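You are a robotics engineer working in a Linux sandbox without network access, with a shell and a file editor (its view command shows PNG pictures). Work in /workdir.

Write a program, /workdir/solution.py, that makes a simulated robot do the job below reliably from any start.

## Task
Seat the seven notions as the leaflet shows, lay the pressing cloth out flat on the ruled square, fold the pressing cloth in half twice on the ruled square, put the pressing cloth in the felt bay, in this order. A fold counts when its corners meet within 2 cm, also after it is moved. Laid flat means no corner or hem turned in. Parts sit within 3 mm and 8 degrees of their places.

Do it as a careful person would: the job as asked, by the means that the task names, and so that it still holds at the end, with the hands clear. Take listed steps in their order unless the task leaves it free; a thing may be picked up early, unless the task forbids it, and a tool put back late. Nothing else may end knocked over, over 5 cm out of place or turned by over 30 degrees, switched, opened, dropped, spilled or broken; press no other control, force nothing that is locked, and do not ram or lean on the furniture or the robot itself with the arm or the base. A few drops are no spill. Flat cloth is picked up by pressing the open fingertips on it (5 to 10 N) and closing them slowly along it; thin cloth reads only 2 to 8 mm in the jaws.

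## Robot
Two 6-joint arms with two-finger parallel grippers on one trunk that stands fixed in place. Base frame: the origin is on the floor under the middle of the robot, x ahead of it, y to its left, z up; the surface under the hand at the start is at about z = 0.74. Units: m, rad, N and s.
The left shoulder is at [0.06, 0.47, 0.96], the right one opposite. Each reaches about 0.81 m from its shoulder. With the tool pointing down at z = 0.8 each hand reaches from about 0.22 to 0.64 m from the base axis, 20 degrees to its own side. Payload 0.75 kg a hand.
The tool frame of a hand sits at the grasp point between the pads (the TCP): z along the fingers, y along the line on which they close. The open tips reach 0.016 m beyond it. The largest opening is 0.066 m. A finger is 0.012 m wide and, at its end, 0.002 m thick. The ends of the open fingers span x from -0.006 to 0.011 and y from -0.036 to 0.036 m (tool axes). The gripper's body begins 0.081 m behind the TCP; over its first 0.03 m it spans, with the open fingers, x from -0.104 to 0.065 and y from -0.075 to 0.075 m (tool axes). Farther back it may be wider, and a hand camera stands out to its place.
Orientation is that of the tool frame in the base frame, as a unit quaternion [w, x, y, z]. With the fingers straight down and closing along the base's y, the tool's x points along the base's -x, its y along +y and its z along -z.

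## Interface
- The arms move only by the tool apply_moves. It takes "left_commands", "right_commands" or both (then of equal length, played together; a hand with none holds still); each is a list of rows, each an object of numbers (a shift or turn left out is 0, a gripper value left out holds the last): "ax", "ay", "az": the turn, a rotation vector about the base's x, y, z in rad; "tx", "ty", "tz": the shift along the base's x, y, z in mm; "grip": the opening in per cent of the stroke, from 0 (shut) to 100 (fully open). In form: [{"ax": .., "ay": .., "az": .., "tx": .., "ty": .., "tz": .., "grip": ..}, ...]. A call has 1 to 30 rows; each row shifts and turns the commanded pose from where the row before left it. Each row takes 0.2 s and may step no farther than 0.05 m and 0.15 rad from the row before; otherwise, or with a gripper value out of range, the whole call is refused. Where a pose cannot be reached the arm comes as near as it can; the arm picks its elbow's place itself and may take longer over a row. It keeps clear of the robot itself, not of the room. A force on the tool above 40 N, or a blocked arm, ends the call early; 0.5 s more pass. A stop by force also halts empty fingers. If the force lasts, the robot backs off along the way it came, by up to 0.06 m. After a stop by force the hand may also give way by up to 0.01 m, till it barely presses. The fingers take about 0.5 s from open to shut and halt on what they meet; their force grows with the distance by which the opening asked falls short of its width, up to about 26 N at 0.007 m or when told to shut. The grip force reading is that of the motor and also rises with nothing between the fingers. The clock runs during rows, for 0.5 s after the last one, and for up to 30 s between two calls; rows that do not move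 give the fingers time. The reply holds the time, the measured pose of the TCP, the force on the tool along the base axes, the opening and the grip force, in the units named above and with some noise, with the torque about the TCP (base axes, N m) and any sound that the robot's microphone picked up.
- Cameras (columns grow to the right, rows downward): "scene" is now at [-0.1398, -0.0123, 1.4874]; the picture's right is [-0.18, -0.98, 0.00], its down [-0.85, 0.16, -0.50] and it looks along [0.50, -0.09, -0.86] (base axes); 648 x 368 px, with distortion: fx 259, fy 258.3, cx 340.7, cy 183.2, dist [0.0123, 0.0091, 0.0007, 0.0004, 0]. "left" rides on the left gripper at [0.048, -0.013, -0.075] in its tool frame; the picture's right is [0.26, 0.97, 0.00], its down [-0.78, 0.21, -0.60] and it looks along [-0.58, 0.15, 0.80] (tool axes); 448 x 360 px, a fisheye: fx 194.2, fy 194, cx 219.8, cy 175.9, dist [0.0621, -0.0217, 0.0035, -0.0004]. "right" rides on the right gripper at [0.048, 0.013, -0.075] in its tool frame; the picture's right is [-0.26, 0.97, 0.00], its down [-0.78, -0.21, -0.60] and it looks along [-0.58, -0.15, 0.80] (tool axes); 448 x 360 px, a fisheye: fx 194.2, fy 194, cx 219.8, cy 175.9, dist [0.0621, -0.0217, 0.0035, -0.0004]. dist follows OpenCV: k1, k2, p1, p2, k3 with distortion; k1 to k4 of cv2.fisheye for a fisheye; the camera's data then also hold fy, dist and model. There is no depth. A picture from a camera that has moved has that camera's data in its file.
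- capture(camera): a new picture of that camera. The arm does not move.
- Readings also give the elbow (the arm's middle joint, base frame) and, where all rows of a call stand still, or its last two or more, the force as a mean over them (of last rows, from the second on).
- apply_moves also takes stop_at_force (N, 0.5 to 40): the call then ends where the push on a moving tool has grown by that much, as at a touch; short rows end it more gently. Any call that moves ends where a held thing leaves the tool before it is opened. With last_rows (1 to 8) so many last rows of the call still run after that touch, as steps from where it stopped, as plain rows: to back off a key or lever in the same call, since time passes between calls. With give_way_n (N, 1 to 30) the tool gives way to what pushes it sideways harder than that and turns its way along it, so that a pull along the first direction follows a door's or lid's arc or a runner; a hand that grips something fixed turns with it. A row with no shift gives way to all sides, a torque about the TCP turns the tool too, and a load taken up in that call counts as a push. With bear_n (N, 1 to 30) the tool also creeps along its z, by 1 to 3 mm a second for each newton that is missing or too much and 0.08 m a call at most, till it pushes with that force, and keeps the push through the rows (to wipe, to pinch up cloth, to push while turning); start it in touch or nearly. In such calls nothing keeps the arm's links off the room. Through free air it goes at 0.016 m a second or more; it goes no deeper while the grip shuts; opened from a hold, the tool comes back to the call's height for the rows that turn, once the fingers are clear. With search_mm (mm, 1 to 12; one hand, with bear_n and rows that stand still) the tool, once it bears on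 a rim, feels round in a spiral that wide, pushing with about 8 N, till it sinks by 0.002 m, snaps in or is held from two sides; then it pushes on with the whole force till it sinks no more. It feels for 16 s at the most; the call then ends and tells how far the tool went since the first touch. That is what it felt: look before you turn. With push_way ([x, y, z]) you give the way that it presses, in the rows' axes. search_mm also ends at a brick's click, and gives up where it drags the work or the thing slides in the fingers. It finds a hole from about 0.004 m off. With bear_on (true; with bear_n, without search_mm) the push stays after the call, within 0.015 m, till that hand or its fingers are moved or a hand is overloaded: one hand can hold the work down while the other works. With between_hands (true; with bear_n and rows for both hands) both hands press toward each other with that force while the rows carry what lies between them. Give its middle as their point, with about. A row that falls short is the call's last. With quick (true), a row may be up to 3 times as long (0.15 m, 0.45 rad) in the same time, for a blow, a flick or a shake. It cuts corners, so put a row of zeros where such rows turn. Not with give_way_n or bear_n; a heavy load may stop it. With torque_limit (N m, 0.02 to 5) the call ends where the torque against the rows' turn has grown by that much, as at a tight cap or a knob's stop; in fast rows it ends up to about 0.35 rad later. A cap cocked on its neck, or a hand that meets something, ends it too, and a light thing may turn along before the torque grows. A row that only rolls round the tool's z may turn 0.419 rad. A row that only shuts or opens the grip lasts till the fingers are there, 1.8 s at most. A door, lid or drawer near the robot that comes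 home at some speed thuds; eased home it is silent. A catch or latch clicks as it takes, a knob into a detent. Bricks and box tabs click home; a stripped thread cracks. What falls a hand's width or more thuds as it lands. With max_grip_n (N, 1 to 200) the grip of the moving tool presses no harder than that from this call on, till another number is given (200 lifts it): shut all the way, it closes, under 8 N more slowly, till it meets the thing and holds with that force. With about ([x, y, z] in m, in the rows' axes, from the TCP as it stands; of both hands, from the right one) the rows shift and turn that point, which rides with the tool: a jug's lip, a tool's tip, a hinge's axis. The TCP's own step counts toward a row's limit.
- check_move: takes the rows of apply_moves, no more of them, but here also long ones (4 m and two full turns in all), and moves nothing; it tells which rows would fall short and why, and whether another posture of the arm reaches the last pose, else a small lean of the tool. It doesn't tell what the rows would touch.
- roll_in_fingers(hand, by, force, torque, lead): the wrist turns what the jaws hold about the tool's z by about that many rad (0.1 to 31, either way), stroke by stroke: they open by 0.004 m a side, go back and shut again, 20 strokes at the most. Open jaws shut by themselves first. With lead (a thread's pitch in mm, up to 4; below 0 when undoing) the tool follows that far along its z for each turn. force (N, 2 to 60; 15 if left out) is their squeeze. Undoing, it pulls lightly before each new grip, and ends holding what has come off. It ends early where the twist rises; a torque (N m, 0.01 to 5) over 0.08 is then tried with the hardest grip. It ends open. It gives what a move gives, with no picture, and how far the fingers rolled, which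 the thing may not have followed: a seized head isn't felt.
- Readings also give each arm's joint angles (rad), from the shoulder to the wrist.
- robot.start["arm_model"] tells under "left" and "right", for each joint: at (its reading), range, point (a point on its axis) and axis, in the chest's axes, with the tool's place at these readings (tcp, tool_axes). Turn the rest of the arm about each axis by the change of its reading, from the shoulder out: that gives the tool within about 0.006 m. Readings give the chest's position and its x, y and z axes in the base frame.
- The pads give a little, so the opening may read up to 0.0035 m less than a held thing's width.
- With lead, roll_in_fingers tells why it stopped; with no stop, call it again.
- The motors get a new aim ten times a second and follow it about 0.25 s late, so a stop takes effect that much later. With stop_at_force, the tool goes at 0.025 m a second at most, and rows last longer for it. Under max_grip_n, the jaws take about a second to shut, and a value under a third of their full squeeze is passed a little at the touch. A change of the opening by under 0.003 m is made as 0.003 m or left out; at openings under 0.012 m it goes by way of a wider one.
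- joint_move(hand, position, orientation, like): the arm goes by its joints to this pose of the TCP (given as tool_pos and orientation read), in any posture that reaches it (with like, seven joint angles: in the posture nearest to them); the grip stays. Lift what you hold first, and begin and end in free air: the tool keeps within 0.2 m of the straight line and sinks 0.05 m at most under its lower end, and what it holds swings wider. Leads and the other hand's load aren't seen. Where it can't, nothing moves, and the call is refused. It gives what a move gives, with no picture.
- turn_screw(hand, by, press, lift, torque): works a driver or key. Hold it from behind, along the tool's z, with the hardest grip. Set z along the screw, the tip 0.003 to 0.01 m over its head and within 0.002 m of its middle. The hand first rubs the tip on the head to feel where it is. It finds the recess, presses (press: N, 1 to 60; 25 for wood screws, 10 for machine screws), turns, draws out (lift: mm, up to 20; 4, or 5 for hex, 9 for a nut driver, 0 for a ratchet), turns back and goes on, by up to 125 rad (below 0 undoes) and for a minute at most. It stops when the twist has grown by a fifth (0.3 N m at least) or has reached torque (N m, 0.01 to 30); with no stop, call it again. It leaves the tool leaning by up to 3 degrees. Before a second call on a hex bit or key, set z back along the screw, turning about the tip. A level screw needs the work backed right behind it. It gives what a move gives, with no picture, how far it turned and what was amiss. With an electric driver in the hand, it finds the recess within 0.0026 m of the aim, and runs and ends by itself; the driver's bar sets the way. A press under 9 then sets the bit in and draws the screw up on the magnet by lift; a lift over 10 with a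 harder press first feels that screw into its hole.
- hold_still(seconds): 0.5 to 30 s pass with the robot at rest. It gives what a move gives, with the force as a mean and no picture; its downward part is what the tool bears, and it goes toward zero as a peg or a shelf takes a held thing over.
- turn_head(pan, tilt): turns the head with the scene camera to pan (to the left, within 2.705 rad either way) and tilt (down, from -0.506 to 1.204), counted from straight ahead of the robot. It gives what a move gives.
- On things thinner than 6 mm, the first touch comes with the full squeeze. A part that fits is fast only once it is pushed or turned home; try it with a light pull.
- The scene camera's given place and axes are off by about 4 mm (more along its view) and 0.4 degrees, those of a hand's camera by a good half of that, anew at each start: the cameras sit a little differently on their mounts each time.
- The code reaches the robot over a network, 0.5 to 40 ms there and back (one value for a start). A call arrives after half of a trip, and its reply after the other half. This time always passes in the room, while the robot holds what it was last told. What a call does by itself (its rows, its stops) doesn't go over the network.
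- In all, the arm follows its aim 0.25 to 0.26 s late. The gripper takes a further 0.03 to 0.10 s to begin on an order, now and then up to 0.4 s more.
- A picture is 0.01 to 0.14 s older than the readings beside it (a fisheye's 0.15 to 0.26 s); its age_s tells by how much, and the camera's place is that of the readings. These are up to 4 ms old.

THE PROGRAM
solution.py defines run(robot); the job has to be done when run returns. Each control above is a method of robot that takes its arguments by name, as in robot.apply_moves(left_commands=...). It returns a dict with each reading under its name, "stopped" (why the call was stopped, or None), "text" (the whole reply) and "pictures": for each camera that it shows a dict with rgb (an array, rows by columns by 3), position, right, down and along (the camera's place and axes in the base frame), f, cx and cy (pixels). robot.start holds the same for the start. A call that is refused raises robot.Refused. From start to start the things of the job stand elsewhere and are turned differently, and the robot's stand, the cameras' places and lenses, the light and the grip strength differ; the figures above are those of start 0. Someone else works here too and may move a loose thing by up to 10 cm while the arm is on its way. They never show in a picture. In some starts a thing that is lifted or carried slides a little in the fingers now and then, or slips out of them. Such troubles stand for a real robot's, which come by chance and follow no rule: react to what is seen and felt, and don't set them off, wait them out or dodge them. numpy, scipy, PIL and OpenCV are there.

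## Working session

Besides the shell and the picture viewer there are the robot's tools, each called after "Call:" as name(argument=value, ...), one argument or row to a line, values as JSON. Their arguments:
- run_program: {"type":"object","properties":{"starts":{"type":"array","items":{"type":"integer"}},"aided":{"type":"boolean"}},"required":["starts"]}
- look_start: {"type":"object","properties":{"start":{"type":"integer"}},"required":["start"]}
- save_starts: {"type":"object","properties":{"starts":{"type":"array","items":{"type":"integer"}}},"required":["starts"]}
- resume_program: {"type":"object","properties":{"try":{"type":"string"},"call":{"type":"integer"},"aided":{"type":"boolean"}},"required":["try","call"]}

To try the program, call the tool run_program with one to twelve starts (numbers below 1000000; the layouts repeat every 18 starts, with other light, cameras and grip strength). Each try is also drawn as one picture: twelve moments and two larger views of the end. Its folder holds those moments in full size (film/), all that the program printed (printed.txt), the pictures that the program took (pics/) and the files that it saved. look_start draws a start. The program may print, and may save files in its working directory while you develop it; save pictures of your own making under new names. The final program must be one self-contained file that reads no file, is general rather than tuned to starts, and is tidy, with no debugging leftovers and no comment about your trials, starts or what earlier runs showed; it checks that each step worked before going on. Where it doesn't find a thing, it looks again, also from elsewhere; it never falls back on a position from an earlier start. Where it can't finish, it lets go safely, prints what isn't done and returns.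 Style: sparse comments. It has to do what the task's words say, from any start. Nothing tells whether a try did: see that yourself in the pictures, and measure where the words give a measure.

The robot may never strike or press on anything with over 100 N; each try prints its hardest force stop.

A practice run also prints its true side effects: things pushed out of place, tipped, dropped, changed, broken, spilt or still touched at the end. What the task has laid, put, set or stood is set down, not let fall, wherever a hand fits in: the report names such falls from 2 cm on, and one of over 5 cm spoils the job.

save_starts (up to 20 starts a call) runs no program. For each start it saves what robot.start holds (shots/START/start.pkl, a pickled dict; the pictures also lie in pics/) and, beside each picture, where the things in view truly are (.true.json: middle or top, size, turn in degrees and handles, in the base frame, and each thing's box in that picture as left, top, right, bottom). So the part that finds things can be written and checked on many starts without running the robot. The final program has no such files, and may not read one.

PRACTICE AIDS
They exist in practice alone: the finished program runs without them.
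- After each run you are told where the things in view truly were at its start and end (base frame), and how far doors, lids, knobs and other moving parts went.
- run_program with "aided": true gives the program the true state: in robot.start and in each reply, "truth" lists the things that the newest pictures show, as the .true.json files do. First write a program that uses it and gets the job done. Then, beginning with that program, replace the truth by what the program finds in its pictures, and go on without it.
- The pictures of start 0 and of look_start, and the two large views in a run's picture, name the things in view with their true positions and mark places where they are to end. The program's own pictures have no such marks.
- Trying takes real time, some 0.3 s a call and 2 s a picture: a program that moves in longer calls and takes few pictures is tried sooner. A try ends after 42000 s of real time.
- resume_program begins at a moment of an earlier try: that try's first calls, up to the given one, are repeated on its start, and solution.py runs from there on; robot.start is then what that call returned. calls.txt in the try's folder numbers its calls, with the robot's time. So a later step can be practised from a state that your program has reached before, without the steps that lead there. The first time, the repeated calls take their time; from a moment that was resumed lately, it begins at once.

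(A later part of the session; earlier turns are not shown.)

```bash
cd /workdir && cat src/g_cloth.py
```

```text
INSET = 0.022
CHANCE = np.random.default_rng(0)


def surroundings(rig):
    leaflet = rig.mat * Pose([MAT[0] / 2, 0, 0], turn([0, 0.35, 0]))
    return [PLATFORM, Solid(leaflet, [0, -0.24, 0], [0.05, 0.26, 0.29])] + rig.fixtures


def touching(p, yaw, lean):
    """The pose in which both fingertips touch the level of p, on either side of it."""
    R = tool_axes(yaw, lean * heading(yaw)[:2])
    return Pose(p - R @ [0.001, 0, TIP] + UP * 0.005 * abs(np.sin(lean)), R)


def pinch_pose(arm, p, ridge, width, solids, stray=0.45):
    """The easiest pose that pinches up a ridge through p, with its cost; None if there is none."""
    ridge = arm.outward(p) + wrap(ridge - arm.outward(p), np.pi)
    options = sorted(((lean ** 2 + 3 * off ** 2 + 0.1 * (ridge + off - arm.outward(p)) ** 2, ridge + off, lean)
                      for off in np.linspace(-stray, stray, 7) for lean in np.radians(np.arange(-19, 39, 3.8))))
    for cost, yaw, lean in options:
        pose = touching(p, yaw, lean)
        if arm.reaches(pose) and clearance(pose, width, solids) > 0.005:
            pose.cost = cost
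            return pose
    return None


def corner_pose(arm, corner, way, solids):
    """Two of the cloth's corners fold along their diagonal; the others buckle there and are pinched square to the hem."""
    if corner.folds_diagonally:
        return pinch_pose(arm, at_height(corner.p + INSET * corner.inward, TABLE), bearing(corner.inward), 0.05, solids)
    hem, ridge = (turn(UP * sense * way * arm.side * np.pi / 4) @ corner.inward for sense in (1, -1))
    return pinch_pose(arm, at_height(corner.p + 0.03 * hem + 0.015 * ridge, TABLE), bearing(ridge), 0.05, solids, 0.15)


def way_to_lay(a, b):
    """1 if cloth held by these corners, a on the left, lies as it is when drawn away from the robot; else -1."""
    return 1 if np.cross(b.p - a.p, a.inward + b.inward)[2] < 0 else -1


def holds_cloth(arm):
    return 0.0007 < arm.width < 0.012


def press(rig, poses, widths, load=6.5):
    above = {arm: pose.shifted(UP * 0.008) for arm, pose in poses.items()}
    rig.move({arm: [pose.shifted(UP * 0.03), pose] for arm, pose in above.items()}, 0.02, widths)
    rig.settle(above, 0.0015, 4)
    return rig.play({arm: [pose.shifted(UP * z) for z in (0.005, 0.002, 0, 0, 0)] for arm, pose in poses.items()},
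                    loads=np.array([0, 0, 0, 0.5, 1]) * load)


def gather(rig, poses, width, load):
    """Shuts the fingers along the cloth under pressure, which a stopped call takes off."""
    press(rig, poses, dict.fromkeys(poses, width), load)
    rig.pause()
    for _ in range(6):
        if rig.grip(dict.fromkeys(poses, 0.0), int(max(arm.width for arm in poses) / 0.006) + 1):
            return
        rig.play({arm: [arm.pose.shifted(UP * (pose.p[2] - arm.pose.p[2]))] * 2 for arm, pose in poses.items()}, loads=load)


def pinch(rig, poses, width):
    """A narrow, light pinch takes the top layer alone, a wide one takes all that lies under the fingers."""
    gather(rig, poses, width, 130 * width)
    rig.move({arm: arm.pose.shifted(UP * 0.02) for arm in poses}, 0.008)
    return all(holds_cloth(arm) for arm in poses)


def survey(rig):
    rig.park(*rig.arms)
    rig.pause()
    return ClothMap(rig.scene(), rig.mat, free=rig.free)


def close_map(rig, arm, height=0.001):
    return ClothMap(look_on_mat(rig, arm), rig.mat, 0.001, height, rig.free)


def hover(rig, poses, width=OPENING):
    """Takes the hands to where their cameras have these poses' fingertips in clear view."""
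    routes = {}
    for arm, pose in poses.items():
        spot = pose.shifted(UP * 0.075)
        routes[arm] = [arm.pose.shifted(UP * np.clip(0.86 - arm.pose.p[2], 0, 0.2)), spot.shifted(UP * 0.05), spot]
    rig.move(routes, 0.035, dict.fromkeys(poses, width))


def corner_near(rig, arm, p, within=0.03):
    corners = close_map(rig, arm).corners(p, within)
    return corners[0] if corners else None


def fingertip(arm, p, yaw=None):
    """The pose in which the shut fingers end at p."""
    lean = arm.lean_to_reach(p + UP * TIP) - np.clip((0.26 - p[0]) / 0.04, 0, 1) * np.array([0.25, 0])
    R = tool_axes(arm.outward(p) if yaw is None else yaw, lean)
    return Pose(p - R @ [0.001, 0, TIP] + UP * 0.005 * np.sin(length(lean)), R)


def can_touch(arm, p):
    return length(arm.lean_to_reach(p + UP * TIP)) < 0.6 and p[0] > 0.21


def put_finger(rig, arm, p, load=6.0):
    pose = fingertip(arm, p)
    rig.go(arm, [arm.pose.shifted(UP * np.clip(0.84 - arm.pose.p[2], 0, 0.2)), pose.shifted(UP * 0.08),
                 pose.shifted(UP * 0.03)], width=0.0, within=0.003)
    return rig.play({arm: [pose.shifted(UP * z) for z in (0.022, 0.012, 0.005, 0.001, 0, 0)]},
                    loads=np.array([0, 0, 0, 0, 0.5, 1]) * load)


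def stroke(rig, arm, route, load=6.0, step=0.012):
    points = np.concatenate([np.linspace(a, b, int(length(b - a) / step) + 2)[1:] for a, b in zip(route, route[1:])])
    poses = [fingertip(arm, p) for p in itertools.takewhile(lambda p: can_touch(arm, p), points)]
    return bool(poses) and rig.play({arm: poses}, loads=load)


def lift(rig, *arms, by=0.05):
    rig.move({arm: arm.pose.shifted(UP * by) for arm in arms}, 0.02)


def release_cloth(rig, arms, away=np.zeros(3)):
    """Lets go and lifts the hands, shutting them to feel whether cloth has clung to a finger."""
    for width in (0.034, 0.05, OPENING):
        rig.let_go(arms, width)
        rig.move({arm: [arm.pose.shifted(away + UP * 0.025), arm.pose.shifted(2 * away + UP * 0.06)] for arm in arms}, 0.015)
        rig.grip(dict.fromkeys(arms, 0.0))
        arms = [arm for arm in arms if holds_cloth(arm)]
        if not arms:
            return
        rig.move({arm: arm.pose.shifted(-2 * away - UP * 0.055) for arm in arms}, 0.015)


def put_down(rig):
    """Lowers whatever cloth the hands hold and lets go of it."""
    arms = [arm for arm in rig.arms if arm.width < 0.014]
    low = {arm: arm.pose.shifted(UP * (TABLE + 0.025 - tip_of(arm)[2])) for arm in arms if holds_cloth(arm)}
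    low = {arm: pose for arm, pose in low.items() if pose.p[2] < arm.pose.p[2] and pose(hand_points(0))[:, 2].min() > TABLE + 0.015}
    if low:
        rig.move(low, 0.015)
    if arms:
        release_cloth(rig, arms)


def slide(rig, route):
    """Draws the cloth along under a fingertip, with the arm that gets farthest and pulls rather than pushes."""
    def ease(arm):
        points = np.linspace(route[0], route[-1], 12)
        reached = len(list(itertools.takewhile(lambda p: can_touch(arm, p), points)))
        return reached - length(arm.lean_to_reach(route[-1] + UP * TIP))

    arm = max(rig.arms, key=ease)
    if can_touch(arm, route[0]):
        rig.make_way(arm)
        if put_finger(rig, arm, route[0]):
            stroke(rig, arm, route)
        lift(rig, arm)


def shift_cloth(rig, local, shift):
    """Slides the cloth, known by points on it in the mat's frame, by its leading side."""
    across = np.abs((local - local.mean(0)) @ [shift[1], -shift[0]]) / length(shift)
    depth = local @ unit(shift)
    lane = across < max(0.03, across.min() + 0.01)
    start = local[lane & (depth > depth[lane].max() - 0.025)].mean(0) - 0.008 * unit(shift)
    end = np.clip(start + shift, [-0.17, 2 * rig.cloth_y - 0.17], [0.16, 0.2])
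    gate = [[0.09, 0.15]] if start[1] > 0.22 else []
    slide(rig, [rig.mat([x, y, 0]) for x, y in [start] + gate + [end]])


def shift_corner(rig, corner, shift):
    """Slides a corner by the point nearest to it that a fingertip reaches."""
    spots = [at_height(corner.p + depth * corner.inward, TABLE) for depth in np.arange(0.04, 0.14, 0.01)]
    start = next((p for p in spots if any(can_touch(arm, p) for arm in rig.arms)), spots[-1])
    slide(rig, [start, start + shift])


def shake_out(rig, spots):
    """Pinches the cloth up at the first of these spots that a hand gets to and lays it trailing on the ruled square."""
    for spot, arm in itertools.product(spots, rig.arms[::-1]):
        pose = pinch_pose(arm, spot, 0.0, 0.04, surroundings(rig), 1.5)
        if pose is not None:
            hover(rig, {arm: pose})
            look_on_mat(rig, arm)
            if pinch(rig, {arm: pose}, 0.04):
                route = [cloth_place(rig)([0, arm.side * y, z]) for y, z in ((-0.1, 0.36), (-0.04, 0.25), (0.13, 0.02))]
                rig.move({arm: [arm.over(p) for p in [spot + UP * 0.36] + route]}, 0.018)
            release_cloth(rig, [arm])
            return
    raise Failed("the cloth lies where the fingers do not get to it")


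def bring_onto_mat(rig, middle, within):
    for _ in range(8):
        cloth = survey(rig)
        checks = find_checks(cloth.view, rig.mat)
        if checks is not None and rig.tray.local(checks.mean(0))[1] < 0.125:
            spots = sorted(checks, key=lambda p: length(p - rig.tray(BAY)))
            shake_out(rig, [at_height(p, rig.tray.p[2]) for p in spots[::20]])
        elif checks is not None:
            local = rig.mat.local(checks)[:, :2]
            shift = np.add(middle, [0, rig.cloth_y]) - (local.min(0) + local.max(0)) / 2
            if length(shift) < within:
                return cloth
            shift_cloth(rig, local, shift * (1 + 0.015 / length(shift)))
    raise Failed("the cloth could not be brought onto the ruled square")


def held_at(rig, x, z, inward, slack):
    """Both hands with a hem, x ahead of the middle of the ruled square and z above it.

    inward is the angle from the x axis at which the diagonals run into the cloth from the held corners.
    """
    poses = {}
    for arm in rig.arms:
        p = rig.mat([x, rig.cloth_y + arm.side * (CLOTH / 2 - arm.inset - slack), z])
        lean = arm.lean_to_reach(p + UP * 0.01, REACH + 0.005)
        lean = lean if length(lean) > 0.25 else 0.25 * heading(arm.outward(p))[:2]
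        yaw = arm.outward(p) + np.clip(wrap(arm.twist - arm.side * inward - arm.outward(p)), -1.6, 1.6)
        R = tool_axes(yaw, lean)
        poses[arm] = Pose(p - R @ [0, 0, TIP - 0.004], R)
    return poses


def carry_hem(rig, stations, step=0.018):
    stations = [held_at(rig, *station) for station in stations]
    return rig.move({arm: [station[arm] for station in stations] for arm in rig.arms}, step)


def choose_pair(rig, cloth):
    """Two points of the outline for the left and right hand, and the shift that brings both within reach.

    Neighbouring corners come first. Cloth that has been handled is doubled on the side by which it hung, so that
    side comes last, and chance keeps a choice that did not help from being made for ever.
    """
    solids, options = surroundings(rig), []
    room = max(0.0, rig.mat.local(cloth.plan.points[cloth.mask])[:, 0].min(initial=0) + 0.21)
    shifts = [shift for shift in lattice(*[np.arange(-3, 4) * 0.03] * 2, [0]) if shift[0] >= -room]
    for pair in itertools.permutations(cloth.corners()[:6], 2):
        a, b = pair
        span = length(a.p - b.p)
        if not 0.06 < span < CLOTH + 0.02 or a.p[1] < b.p[1] - 0.04:
            continue
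        doubt = a.misfit + b.misfit + (0 if a.next_to(b) else 0.7 + 3 * abs(span - 0.27)) + 0.6 * (way_to_lay(a, b) < 0)
        doubt += 2.5 * max(0.0, 0.3 - (a.p[1] - b.p[1]) / span)
        if rig.folded_side is not None:
            side = unit((a.p + b.p) / 2 - cloth.plan.points[cloth.mask].mean(0))
            doubt += 4 * abs(span - 0.28) + max(0.0, side @ rig.folded_side) ** 4 + 0.6 * CHANCE.random()
        for shift in sorted(shifts, key=lambda shift: length(shift) + abs(shift @ unit(a.p - b.p))):
            moved = [Corner(corner.p + shift, corner.hems, corner.blue, corner.misfit) for corner in pair]
            if length(shift) and any((np.abs(rig.mat.local(c.p)[:2]) > MAT / 2 - 0.02).any() for c in moved):
                continue
            poses = [corner_pose(arm, corner, way_to_lay(a, b), solids) for arm, corner in zip(rig.arms, moved)]
            if None not in poses:
                options.append((doubt + poses[0].cost + poses[1].cost + 6 * length(shift), a, b, shift))
                break
    return min(options, key=lambda option: option[0])[1:] if options else None


def take_corner(rig, arm, corner, way, solids):
    for width in [0.05] * 4 if rig.folded_side is None else (0.035, 0.039, 0.044, 0.05):
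        pose = corner_pose(arm, corner, way, solids) or arm.over(at_height(corner.p, TABLE + TIP))
        hover(rig, {arm: pose})
        seen = corner_near(rig, arm, corner.p, 0.09)
        if seen is None:
            return False
        moved, corner = length(seen.p - corner.p), seen
        pose = corner_pose(arm, corner, way, solids)
        if moved > 0.035:
            continue
        if pose is None:
            return False
        if pinch(rig, {arm: pose}, width if corner.folds_diagonally else min(width, 0.044)):
            arm.twist = yaw_and_lean(pose.R)[0] - bearing(corner.inward)
            arm.inset = 0.025 if corner.folds_diagonally else 0.041
            return True
    return False


def crowded(rig, a, b, way):
    """Whether the hand on one of these corners would be in the way of the other."""
    left, right = (corner_pose(arm, corner, way, surroundings(rig)) for arm, corner in zip(rig.arms, (a, b)))
    if left is None or right is None or length(a.p - b.p) < (0.21 if a.p[1] - b.p[1] < 0.06 else 0.245):
        return True
    return min(apart(left.shifted(UP * z), right, OPENING) for z in np.linspace(-0.1, 0.1, 5)) < 0.015


def take_two_corners(rig, a, b, way):
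    """Takes the corners one after the other and lifts the first to its hand's side, early if the other needs the room."""
    def lift_aside():
        if length(a.p - b.p) < 0.235 or a.p[1] - b.p[1] < 0.19:
            rig.move({first: [first.over(p + UP * 0.06, yaw_and_lean(first.pose.R)[0]) for p in (own.p, aside)]}, 0.015)

    orders = []
    for (first, own), (second, other) in itertools.permutations(zip(rig.arms, (a, b))):
        orders.append((other.p + 0.235 * unit(unit(own.p - other.p) + [0, 1.2 * first.side, 0]), first, own, second, other))
    aside, first, own, second, other = min(orders, key=lambda order: length(order[0] - rig.mat.p))
    early = crowded(rig, a, b, way)
    if not take_corner(rig, first, own, way, surroundings(rig)):
        return False
    if early:
        lift_aside()
    if not take_corner(rig, second, other, way, surroundings(rig) + hand_solids(first.pose)):
        return False
    if not early:
        lift_aside()
    return all(map(holds_cloth, rig.arms))


def cloth_place(rig):
    """Where the spread cloth is to lie: on the ruled square, with its corners in reach."""
    return rig.mat * flat_pose(max(0.412 - rig.mat.p[0], -0.008), rig.cloth_y, 0, 0)


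def draw_along(rig, paths):
    """Presses shut fingertips on the cloth and takes it along these paths."""
    starts = {arm: path[0] for arm, path in paths.items()}
    if any(length(arm.pose.p - start.p) > 0.06 for arm, start in starts.items()):
        hover(rig, starts, 0.0)
    done = press(rig, starts, dict.fromkeys(starts, 0.0)) and rig.play(paths, loads=6.0)
    lift(rig, *paths)
    return done


def lay_out(rig, way):
    """Lets the cloth hang from both hands and lays it down trailing, away from the robot if way is 1."""
    inward = np.pi / 2 + way * np.pi / 4
    start = max(0.21 - rig.mat.p[0], -0.24) if way > 0 else -0.16
    end = way * rig.mat.local(cloth_place(rig).p)[0] + 0.132
    x = np.clip(rig.mat.local((rig.left.pose.p + rig.right.pose.p) / 2)[0], -0.1, 0.05)
    if not carry_hem(rig, [(x, 0.12, inward, 0.005)]):
        return False
    slack = (CLOTH - rig.left.inset - rig.right.inset - length(tip_of(rig.left) - tip_of(rig.right))) / 2
    if slack > 0.017:
        carry_hem(rig, [(x, 0.12, inward, min(2 * slack, 0.06))])
    else:
        slack = 0.0
    if not carry_hem(rig, [(x, 0.315, inward, slack), (way * start, 0.31, inward, slack)]):
        return False
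    rig.pause(1.0)
    path = [(0, 0.285), (0.13, 0.27), (0.25, 0.255), (0.43, 0.22), (0.55, 0.195), (0.71, 0.144), (0.87, 0.082), (0.96, 0.033), (1, 0.01)]
    carry_hem(rig, [(way * (start + t * (end - start)), z, inward, slack) for t, z in path], 0.014)
    return not slack and all(tip_of(arm)[2] < TABLE + 0.04 for arm in rig.arms)


def spread_pinches(rig, way):
    """Lets go of the laid cloth and draws the two pinched corners apart."""
    ahead, left = way * rig.mat.R[:, 0], rig.mat.R[:, 1]
    spots = {arm: at_height(tip_of(arm), TABLE) - 0.012 * ahead for arm in rig.arms}
    release_cloth(rig, rig.arms, 0.01 * ahead)
    paths = {arm: [fingertip(arm, spot + t * 0.016 * arm.side * left) for t in np.linspace(0, 1, 7)] for arm, spot in spots.items()}
    rig.move({arm: path[0].shifted(UP * 0.045) for arm, path in paths.items()})
    draw_along(rig, paths)


def close_look(rig, arm, corner):
    """The corner as the hand's camera shows it from above."""
    hover(rig, {arm: fingertip(arm, corner.p + 0.01 * corner.inward)})
    return close_map(rig, arm).square_corner(corner) or corner


def sweep_out(rig, arm, corner, pin):
    """Brushes a corner that is turned over outward, while the other hand holds the cloth down."""
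    other = rig.right if arm is rig.left else rig.left
    put_finger(rig, other, pin)
    start, end = (corner.p + depth * corner.inward + UP * 0.0035 for depth in (2 * corner.short + 0.025, 0.012))
    pose = fingertip(arm, start)
    rig.go(arm, [pose.shifted(UP * 0.06), pose.shifted(UP * 0.02), pose], 0.02, width=0.013, within=0.001)
    stroke(rig, arm, [start, end], 0, 0.005)
    rig.play({arm: [fingertip(arm, at_height(end, TABLE))] * 4}, loads=np.array([2, 5, 6, 6]))
    lift(rig, arm, other)
    rig.park(other)


def sides_of(corners):
    """The lengths of the near, right, far and left side."""
    return np.array([length(a.p - b.p) for a, b in zip(corners, corners[1:] + corners[:1])])


def middle_of(corners):
    return at_height(np.mean([corner.p for corner in corners], 0), TABLE)


def lengthwise(corners):
    return unit(corners[2].p + corners[3].p - corners[0].p - corners[1].p)


def square_up(rig, cloth, place, spots, within, angle):
    """Slides flat cloth to its place under two fingertips at these spots of it; False if it lies there already."""
    corners = cloth.sheet()
    now = Pose(middle_of(corners), turn(UP * bearing(lengthwise(corners))))
    twist = now.twist_to(place)
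    if length(twist[:2]) < within and abs(twist[5]) < angle:
        return False
    draw_along(rig, {arm: [fingertip(arm, now.nudged(1.1 * t * twist)(np.r_[spot, 0] * (1 + min(0.035, 0.17 * t))))
                           for t in np.linspace(0, 1, 20)] for arm, spot in zip(rig.arms, spots)})
    return True


def smooth(rig):
    """The spread cloth once no corner is turned in; None if brushing does not get it flat."""
    swept, slides = [0] * 4, 0
    while True:
        cloth = survey(rig)
        corners = cloth.sheet()
        if corners is None or cloth.area < 0.86 * CLOTH ** 2:
            return None
        within = 0.025 if cloth.enclosed > 0.93 else 0.01
        if slides < 3 and square_up(rig, cloth, cloth_place(rig), [(0, 0.115), (0, -0.115)], within, 0.12):
            slides += 1
            continue
        for i in np.argsort([-corner.short for corner in corners]):
            arm, corner = rig.left if i in (0, 3) else rig.right, corners[i]
            if corner.short > 0.008:
                rig.make_way(arm)
                corner = close_look(rig, arm, corner)
            bare = corner.missing > (50e-6, 140e-6, 170e-6, 200e-6)[swept[i]]
            if corner.short > (0.007 if bare else 0.013) + 0.003 * bool(swept[i]):
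                break
        else:
            return cloth if cloth.dent(corners) < 0.014 else None
        if swept[i] >= (1 if corner.missing > 0.0009 else 3):
            return None
        swept[i] += 1
        sweep_out(rig, arm, corner, (corners[3 - i].p + corners[i ^ 1].p * 2 + corners[i ^ 2].p * 3) / 6)


def hang_and_lay(rig):
    if rig.folded_side is None:
        cloth = bring_onto_mat(rig, [np.interp(rig.mat.p[0], [0.45, 0.5], [-0.025, -0.045]), -0.02], 0.028)
    else:
        cloth = bring_onto_mat(rig, [0, 0], 0.035)
    if cloth.area > 0.72 * CLOTH ** 2:
        rig.folded_side = None
    for _ in range(3):
        pair = choose_pair(rig, cloth)
        if pair is None:
            shake_out(rig, [at_height(p, TABLE) for p in [c.p + INSET * c.inward for c in cloth.corners()] + list(cloth.rim[::40])])
            return False
        a, b, shift = pair
        way = way_to_lay(a, b)
        if not length(shift):
            break
        for arm, corner in zip(rig.arms, (a, b)):
            if corner_pose(arm, corner, way, surroundings(rig)) is None:
                shift_corner(rig, corner, shift * 1.3)
        cloth = survey(rig)
    done = take_two_corners(rig, a, b, way) and lay_out(rig, way)
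    rig.folded_side = way * rig.mat.R[:, 0]
    if done:
        spread_pinches(rig, way)
    else:
        put_down(rig)
    return done
```

```bash
cd /workdir && for s in 148 149 152 153 154 155 156 157 158 159 160 161; do echo -n "$s: "; grep -E "^== call" runs/207_start$s/printed.txt | awk '{printf "%s %s | ", $3, $6}'; echo; done; cat lg.sh; ./lg.sh 207 159 'turn' 12
```

```text
148: 
149: 
152: 
153: 
154: 
155: 
156: 
157: 
158: 
159: 
160: 
161: 
#!/bin/bash
# lg.sh RUN START FROM-REGEX LINES
awk "/$3/{p=1} p" /workdir/runs/$1_start$2/log.txt | grep -v "not (\|release_cloth\|put_down" | head -${4:-40} | sed 's/, /,/g; s/  */ /g; s/the force on the tool changed.*/force/; s/array//; s/== call//' | cut -c1-${5:-170}
 630 t 982.2 turn
 [[170,-7,10],[166,-3,1],[-130,-32,1],[-127,-32,2]] top 17 [3,10]
 area 0.458 0.99 10 [([-137,110],14),([-127,-29],0),([166,-8],-5),([121,124],-7)]
638 shift_cloth None [0.0,0.0]
641 choose_pair ([([-128,-89],(0,1),0.37),([177,-82],(0,0),0.58)],([-0.03, 0.06, 0. ])) [0.0,0.0]
647 shift_corner None [0.0,0.0]
650 choose_pair ([([-166,-4],(0,1),0.23),([122,-101],(0,0),0.28)],([0.,0.,0.])) [0.0,0.0]
662 pinch left [-134. 3. 3.] yaw -98 lean 30 drift [-0. 4. 10.] w 0.002 True
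675 pinch right [ 89. -88. 0.] yaw 105 lean 0 drift [-1. -1. 19.] w 0.0024 True
676 take_two_corners True [2.0,2.4]
681 lay_out True [1.9,2.4]
 696 t 1116.4 flat
```

```bash
cd /workdir && cat src/d_cloth_sight.py
```

```text
CLOTH = 0.3
CHECK = CLOTH / 8
BAND = 0.0165
UNMATCHED = 1.1


def tints(rgb):
    """How green and how blue each pixel is, whatever its brightness."""
    r, g, b = np.moveaxis(rgb, -1, 0)
    level = (r + g + b) / 3 + 10
    return (g - (r + b) / 2) / level, (b - r) / level


def soft_step(x, width):
    return 0.5 + 0.5 * np.tanh(x / width)


def stripes(u, width):
    """1 on the gingham's blue bands; u runs from a hem that begins with a white one."""
    return soft_step(BAND / 2 - np.abs(wrap(u + BAND / 2, CHECK)), width)


def find_checks(view, mat):
    """Where the cloth's blue checks lie, on the ruled square or off it."""
    plan = Plan(mat.p[0] + np.array([-0.25, 0.3]), mat.p[1] + np.array([-0.56, 0.7]), 0.003, TABLE + 0.008)
    rgb = plan.draw(view, blur(view.rgb, 0.6))
    blue, level = tints(rgb)[1].astype(np.float32), rgb.mean(-1)
    blue = np.where(level > 0.4 * np.median(level), np.maximum(blue, 0), 0).astype(np.float32)
    checks = (cv2.morphologyEx(blue, cv2.MORPH_TOPHAT, disc(6)) > 0.17) & (blue > 0.22)
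    checks &= cv2.dilate(level, disc(5)) > 1.1 * np.median(level)
    count, parts = cv2.connectedComponents(cv2.dilate(checks.astype(np.uint8), disc(6)))
    spots = cv2.connectedComponents(checks.astype(np.uint8))[1]
    votes = [0] + [len(np.unique(spots[checks & (parts == i)])) for i in range(1, count)]
    return plan.points[checks & (parts == np.argmax(votes))] if max(votes) >= 6 else None


def pink_tray_edge(view, mat):
    """How far left of the middle of the ruled square the notions tray begins."""
    plan = Plan(mat.p[0] + np.array([-0.17, 0.02]), mat.p[1] + np.array([0.12, 0.27]), 0.002, TABLE + 0.01)
    green, blue = tints(plan.draw(view, blur(view.rgb, 0.8)))
    pink = cv2.morphologyEx((green / 2 + 0.75 * blue < -0.06).astype(np.uint8), cv2.MORPH_OPEN, disc(4)) > 0
    return min(mat.local(plan.points[pink])[:, 1], default=0.27) - 0.003


class Corner:
    """Where two hems meet; blue tells for each whether it begins with a blue band."""

    def __init__(self, p, hems, blue=(0, 0), misfit=0.0):
        self.p, self.hems, self.blue, self.misfit = p, hems, blue, misfit
        self.inward = unit(unit(hems).sum(0))
        self.tip, self.missing = p, 0.0

    @property
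    def short(self):
        return (self.tip - self.p) @ self.inward

    @property
    def folds_diagonally(self):
        return sum(self.blue) != 1

    def next_to(self, other):
        return max(self.misfit, other.misfit) < UNMATCHED and (sum(self.blue) + sum(other.blue)) % 2 == 1


class ClothMap:
    """The cloth on the ruled square, seen from above; free is the span of y that the trays leave uncovered."""

    def __init__(self, view, mat, cell=0.0015, height=0.001, free=(-1, 1)):
        self.view, self.mat = view, mat
        self.plan = plan = Plan(mat.p[0] + np.array([-0.24, 0.24]), mat.p[1] + np.array([-0.25, 0.25]), cell, TABLE + height)
        rgb = plan.draw(view, blur(view.rgb, 0.5))
        green, blue = tints(rgb)
        level = rgb.mean(-1)
        local = mat.local(plan.points)
        self.on_mat = (np.abs(local[..., :2]) < MAT / 2 - 0.003).all(-1) & (free[0] < local[..., 1]) & (local[..., 1] < free[1])
        bare = self.on_mat & (green > 0.11) & (level > 50)
        bright, tint = (np.median(level[bare]), np.median(green[bare])) if bare.sum() > 100 else (150, 0.16)
        self.seen = cv2.erode((level > np.where(blue > 0.35, 0.22, 0.42) * bright).astype(np.uint8), disc(2)) > 0
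        unruled = cv2.morphologyEx(np.where(self.seen, green, 0).astype(np.float32), cv2.MORPH_CLOSE, disc(2))
        self.cover = np.clip((0.75 - unruled / tint) / 0.55, 0, 1)
        self.blue = np.clip(blue * self.cover, -0.1, 1).astype(np.float32)
        checks = (self.blue > 0.25) & self.seen & (self.cover > 0.5)
        beyond = cv2.dilate(checks.astype(np.uint8), disc(int(0.02 / cell))) > 0
        mask = np.where(self.on_mat, self.cover > 0.5, beyond) & self.seen
        count, parts = cv2.connectedComponents(cv2.morphologyEx(mask.astype(np.uint8), cv2.MORPH_OPEN, disc(2)))
        votes = np.bincount(parts[checks & self.on_mat], minlength=count) * (np.arange(count) > 0)
        self.mask = ndimage.binary_fill_holes((votes > 0.15 * votes.max())[parts])
        self.area = self.mask.sum() * cell ** 2
        self.layers = np.dstack([self.cover, self.blue, self.seen, self.seen & self.on_mat]).astype(np.float32)
        rim = self.mask & ~ndimage.binary_erosion(self.mask)
        self.rim = plan.points[rim & ndimage.binary_erosion(self.seen & self.on_mat, iterations=2)]
        self.enclosed = len(self.rim) / max(rim.sum(), 1)

    def sheet(self):
        """The four corners of spread or folded cloth: near left, near right, far right, far left."""
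        if self.area < 0.012:
            return None
        box = cv2.boxPoints(cv2.minAreaRect((1e3 * self.plan.points[self.mask][:, :2]).astype(np.float32))) / 1e3
        box = np.c_[box, np.full(4, self.plan.z)]
        box = box[np.argsort([(bearing(self.mat.R.T @ (p - box.mean(0))) - np.pi / 2) % (2 * np.pi) for p in box])]
        guesses = [Corner(p, unit([box[(i + 1) % 4] - p, box[i - 1] - p]), misfit=np.inf) for i, p in enumerate(box)]
        return [self.square_corner(guess) or self.measured(guess) or guess for guess in guesses]

    def dent(self, corners):
        """How far the outline strays inside the straight sides between these corners."""
        sides = np.float32([1e3 * corner.p[:2] for corner in corners])
        return max(cv2.pointPolygonTest(sides, tuple(1e3 * p[:2]), True) for p in self.rim) / 1e3

    def square_corner(self, guess, start=0.035):
        """Where the hems near a guessed corner would meet, and the tip that the cloth has there."""
        p, hems = guess.p, unit(guess.hems)
        for band in (0.04, 0.02, 0.012):
            along = np.linalg.solve(hems[:, :2].T, (self.rim - p)[:, :2].T)
            lines = []
            for u, v in (along, along[::-1]):
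                near = (u > start) & (u < start + 0.08) & (np.abs(v) < band) & (v < u - 0.01)
                if near.sum() < 8 or np.ptp(u[near]) < 0.02:
                    return None
                slope = np.cov(u[near], v[near])[0, 1] / (np.var(u[near]) + 0.007 ** 2)
                lines.append((slope, v[near].mean() - slope * u[near].mean()))
            (a, b), (c, d) = lines
            p = p + np.linalg.solve([[1, -c], [-a, 1]], [d, b]) @ hems
            hems = unit(np.array([[1, a], [c, 1]]) @ hems)
        return self.measured(Corner(p, hems)) if hems[0] @ hems[1] > -0.37 else None

    def measured(self, corner):
        """The corner with the outline's outermost point near it and the area that the cloth leaves bare there."""
        near = self.rim[length(self.rim - corner.p) < 0.07]
        if len(near) < 6:
            return None
        depth = near @ corner.inward
        u, v = np.linalg.solve(corner.hems[:, :2].T, (self.plan.points[self.seen & ~self.mask] - corner.p)[:, :2].T)
        corner.tip = near[depth < depth.min() + 0.002].mean(0)
        corner.missing = ((u > 0) & (v > 0) & (u + v < 0.09)).sum() * self.plan.cell ** 2
        return corner

    def outermost(self, p, inward, within):
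        near = self.plan.points[self.mask & (length(self.plan.points - p) < within)]
        return near[near @ inward < (near @ inward).min() + 0.0015].mean(0) if len(near) > 50 else None

    def hem_near(self, p, inward, within=0.02):
        """The point of the outline that lies inward or outward of p."""
        u, v = ((self.rim - p) @ np.c_[np.cross(UP, inward), inward]).T
        near = (np.abs(u) < within) & (np.abs(v) < 0.03)
        return at_height(p + inward * np.median(v[near]), TABLE) if near.sum() > 10 else None

    def shift_since(self, earlier, p):
        """How far the cloth that lay round p on the earlier map has moved."""
        centre = self.plan.index(p)
        patch, field = (np.dstack([cv2.getRectSubPix(np.float32(layer * cloth.mask), (size, size), tuple(map(float, centre)))
                                   for layer in (cloth.cover, cloth.blue)]) for cloth, size in ((earlier, 55), (self, 99)))
        best = cv2.minMaxLoc(cv2.matchTemplate(field, patch, cv2.TM_SQDIFF))[2]
        return self.plan.point(centre + best - 22) - self.plan.point(centre)

    def blue_side(self, way):
        """This direction or its opposite, whichever leads to the hem that begins with a blue band."""
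        border = self.mask & ~ndimage.binary_erosion(self.mask, disc(int(0.012 / self.plan.cell)))
        u = (self.plan.points[border] - self.plan.points[self.mask].mean(0)) @ way
        return way * np.sign(self.blue[border][u > 0.11].mean() - self.blue[border][u < -0.11].mean())

    def band_edge(self, p, inward, blue_side):
        """The nearest point along the hem at which a blue band ends toward the blue side, as one does in its middle."""
        along = np.cross(UP, inward) * np.sign(np.cross(UP, inward) @ blue_side)
        u, v = lattice(np.arange(-CHECK, CHECK, 0.001), np.arange(0.002, 0.002 + CHECK, 0.002)).T
        _, blue, seen, _ = sample(self.layers, self.plan.index(p + np.outer(u, along) + np.outer(v, inward))).T
        waves = np.array([np.ones_like(u)] + [f(2 * np.pi * t / CHECK) for t in (u, v) for f in (np.cos, np.sin)])
        _, a, b, _, _ = np.linalg.lstsq((waves * seen).T, blue * seen, rcond=None)[0]
        return p + along * wrap(np.arctan2(b, a) * CHECK / (2 * np.pi) + BAND / 2, CHECK) * (np.hypot(a, b) > 0.04)

    def corners(self, near=None, within=np.inf):
        """The outline's points, those first that look most like the cloth's own corners."""
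        found = []
        reach = int(0.02 / self.plan.cell)
        for outline in cv2.findContours(self.mask.astype(np.uint8), cv2.RETR_EXTERNAL, cv2.CHAIN_APPROX_NONE)[0]:
            points = self.plan.point(outline[:, 0])
            a, b = (unit(unit(np.roll(points, k, 0) - points) + unit(np.roll(points, 2 * k, 0) - points)) for k in (reach, -reach))
            sharp = ndimage.gaussian_filter1d((a * b).sum(1), 2, mode="wrap")
            inside = sample(self.mask.astype(np.float32), self.plan.index(points + 0.008 * unit(a + b))) > 0.5
            for i in np.flatnonzero((sharp == ndimage.maximum_filter1d(sharp, reach, mode="wrap")) & (sharp > -0.75) & inside):
                if near is None or length(points[i] - near) < within:
                    found.append(self.match(points[i], unit(a[i] + b[i])))
                    found[-1].misfit += max(0.0, -0.3 - sharp[i])
        return sorted(found, key=lambda c: c.misfit + (0 if near is None else length(c.p - near)))

    def match(self, p, inward):
        """Fits the gingham's corner patterns to the outline's point p and keeps the best."""
        u, v = np.meshgrid(*[np.arange(-0.009, 0.056, 0.003)] * 2)
        weight = np.exp(-(np.maximum(u, 0) ** 2 + np.maximum(v, 0) ** 2) / (2 * 0.035 ** 2))
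        soft = np.clip(1.0 * length(p - self.view.pose.p) / self.view.focal[0], 0.002, 0.004)
        wedge = soft_step(u, soft) * soft_step(v, soft)
        inner = weight * soft_step(u - 0.002, 0.001) * soft_step(v - 0.002, 0.001)
        angles = bearing(inward) + np.array([np.pi / 4, -np.pi / 4])

        def frame(x):
            return p - 0.002 * inward + np.r_[x[:2] * 0.005, 0], heading(angles + 0.15 * x[2:4]) * (1 + 0.07 * x[4:, None])

        def misses(x, pattern):
            origin, hems = frame(x)
            cover, blue, seen, known = np.moveaxis(sample(self.layers, self.plan.index(
                origin + u[..., None] * hems[0] + v[..., None] * hems[1])), -1, 0)
            w = inner * seen + 1e-6
            blue, pattern = (z - np.average(z, weights=w) for z in (blue, pattern))
            blue, pattern = (z / np.sqrt((w * z * z).sum() + 1e-4) for z in (blue, pattern))
            outline = np.where(known > 0.5, cover - wedge, 0.25) * np.sqrt(weight / weight.sum()) * 5
            return np.r_[outline.ravel(), (1.3 * np.sqrt(w) * (blue - pattern)).ravel(), 0.1 * x]

        best = Corner(*frame(np.zeros(6)), misfit=UNMATCHED)
        for blue in itertools.product((0, 1), repeat=2):
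            a, b = (stripes(z - BAND * k, soft) for z, k in zip((u, v), blue))
            x, cost = descend(lambda x: misses(x, a * b + 0.2 * (a + b)), np.zeros(6))
            if cost < best.misfit:
                best = Corner(*frame(x), blue, cost)
        return best
```

```bash
cd /workdir && for s in 148 149 152 153 154 155 156 157 158 159 160 161; do echo -n "$s: "; grep -E "^== call" runs/207_start$s/log.txt | awk '{printf "%s %s | ", $3, $6}' | cut -c1-200; echo; done; cat st2.py; python3 st2.py 207_start159:0+1+2+3,207_start158:0+1+2+3+4+5 5 330
```

```text
148: 479 seated | 589 flat | 612 f1 | 624 turn | 679 f2 | 697 q | 710 q | 733 stowed | 

149: 512 seated | 630 flat | 653 f1 | 665 turn | 718 f2 | 732 q | 746 q | 771 stowed | 

152: 485 seated | 580 flat | 602 f1 | 614 turn | 668 f2 | 682 q | 695 q | 723 stowed | 

153: 518 seated | 612 flat | 635 f1 | 645 turn | 693 f2 | 705 turn | 750 f2 | 803 f2 | 820 q | 834 q | 860 stowed | 

154: 488 seated | 575 flat | 596 f1 | 608 turn | 662 f2 | 676 q | 690 q | 714 stowed | 

155: 508 seated | 603 flat | 626 f1 | 637 turn | 690 f2 | 705 q | 717 q | 739 stowed | 

156: 509 seated | 614 flat | 637 f1 | 652 turn | 705 f2 | 719 q | 730 q | 754 stowed | 

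157: 493 seated | 580 flat | 603 f1 | 615 turn | 669 f2 | 685 q | 699 q | 710 q | 735 q | 759 stowed | 

158: 518 seated | 689 flat | 754 flat | 808 flat | 831 f1 | 844 turn | 856 turn | 903 f2 | 916 turn | 922 f2 | 966 f2 | 980 turn | 1032 f2 | 1061 hang | 

159: 507 seated | 592 flat | 615 f1 | 630 turn | 696 flat | 839 flat | 888 flat | 

160: 485 seated | 574 flat | 597 f1 | 608 turn | 661 f2 | 673 q | 687 q | 711 stowed | 

161: 519 seated | 606 flat | 628 f1 | 638 turn | 692 f2 | 708 q | 720 q | 743 stowed | 

from dev import *
# st2.py RUN[,RUN..] cols px : last scene picture of each run
ims=[]; px=int(sys.argv[3])
for r in sys.argv[1].split(','):
    r,*k=r.split(':')
    V=[v for v in views(r) if not v.fisheye]
    for v in [V[int(i)] for i in (k[0].split('+') if k else [-1])]:
        plan=Plan(v.mat.p[0]+np.array([-0.2,0.2]),v.mat.p[1]+np.array([-0.21,0.19]),0.4/px,TABLE+0.003)
        im=np.ascontiguousarray(np.clip(plan.draw(v)*0.9,0,255).astype(np.uint8))
        if 'pressing cloth' in v.truth:
            C=np.array(v.truth['pressing cloth']['own_corners'])+v.mat.p-v.truth['ruled square']['top']
            for k,c in enumerate(plan.index(C)): cv2.circle(im,tuple(int(x) for x in c.round()),3,[(255,0,0),(255,160,0)][k%2],1)
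        ims.append(label(np.ascontiguousarray(im[::-1,::-1]),f'{r[-3:]} {v.call}'))
show('a',montage(ims,int(sys.argv[2]),1.0))
```

View /workdir/view/a.png

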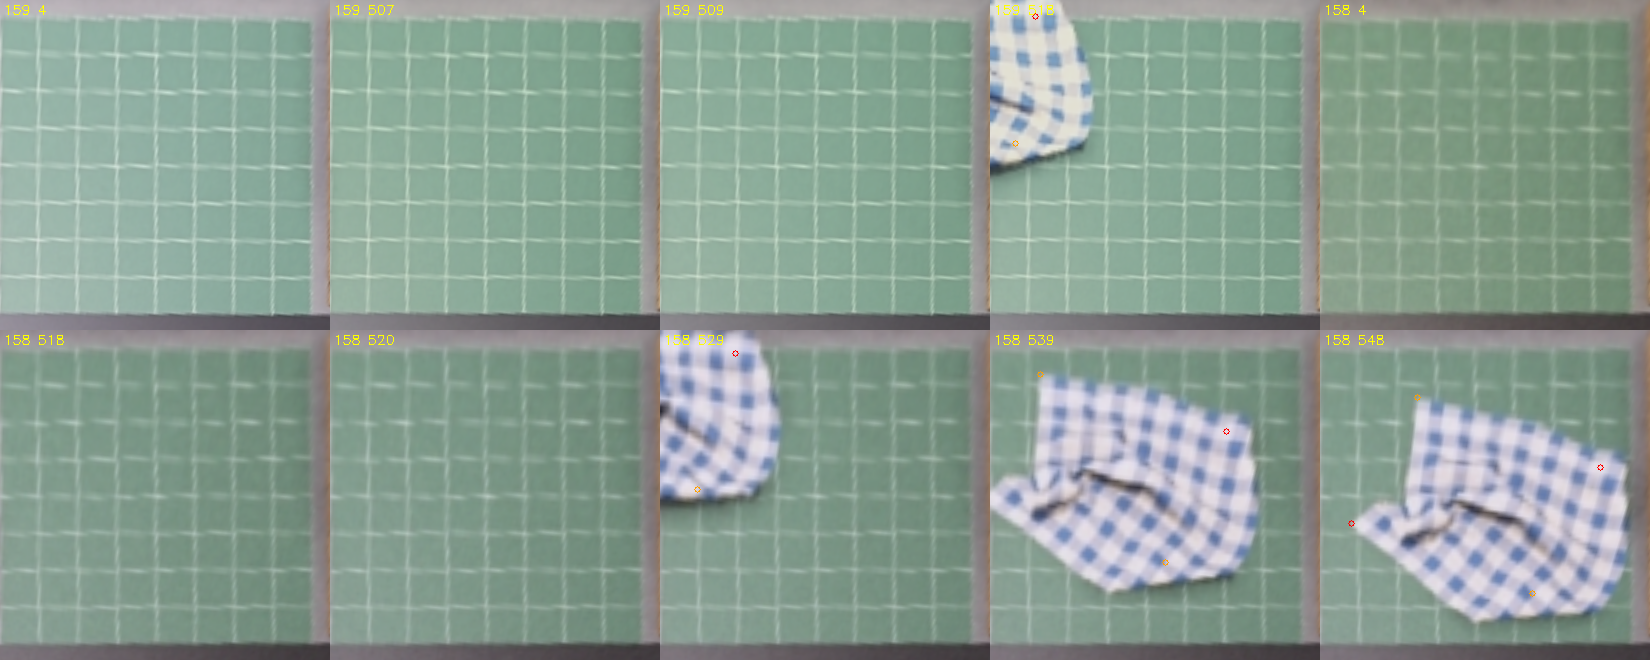

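```bash
cd /workdir && cat sq.py | head -20; cat > sq2.py <<'E'
from dev import *
# sq2.py RUN_startN:from-to,.. cols px
ims=[]; px=int(sys.argv[3])
for r in sys.argv[1].split(','):
    r,k=r.split(':'); a,b=map(int,k.split('-'))
    for v in [v for v in views(r) if not v.fisheye and a<=v.call<=b]:
        plan=Plan(v.mat.p[0]+np.array([-0.2,0.2]),v.mat.p[1]+np.array([-0.21,0.19]),0.4/px,TABLE+0.003)
        im=np.ascontiguousarray(np.clip(plan.draw(v)*0.9,0,255).astype(np.uint8))
        if 'pressing cloth' in v.truth:
            C=np.array(v.truth['pressing cloth']['own_corners'])+v.mat.p-v.truth['ruled square']['top']
            for k,c in enumerate(plan.index(C)): cv2.circle(im,tuple(int(x) for x in c.round()),3,[(255,0,0),(255,160,0)][k%2],1)
        ims.append(label(np.ascontiguousarray(im[::-1,::-1]),f'{r[-3:]} {v.call}'))
show('a',montage(ims,int(sys.argv[2]),1.0))
E
python3 sq2.py 207_start159:590-630,207_start158:685-690,207_start158:750-755,207_start158:805-925,207_start153:630-805 6 270
```

```text
from dev import *
# sq.py RUN from to cols px : all views as top views
ims=[]; px=int(sys.argv[5])
for v in views(sys.argv[1]):
    if int(sys.argv[2])<=v.call<=int(sys.argv[3]):
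        plan=Plan(v.mat.p[0]+np.array([-0.2,0.2]),v.mat.p[1]+np.array([-0.2,0.2]),0.4/px,TABLE+0.002)
        im=np.ascontiguousarray(np.clip(plan.draw(v)*0.9,0,255).astype(np.uint8))
        if 'pressing cloth' in v.truth:
            C=np.array(v.truth['pressing cloth']['own_corners'])+v.mat.p-v.truth['ruled square']['top']
            for k,c in enumerate(plan.index(C)): cv2.circle(im,tuple(int(x) for x in c.round()),3,[(255,0,0),(255,160,0)][k%2],1)
        if v.fisheye:
            c=plan.index((v.pose*v.mount.inverse())([0,0,TIP])); cv2.drawMarker(im,tuple(int(x) for x in c.round()),(255,0,255),0,8)
        ims.append(label(np.ascontiguousarray(im[::-1,::-1]),f'{v.call} {v.tag[:22]}'))
show('a',montage(ims,int(sys.argv[4]),1.0))
```

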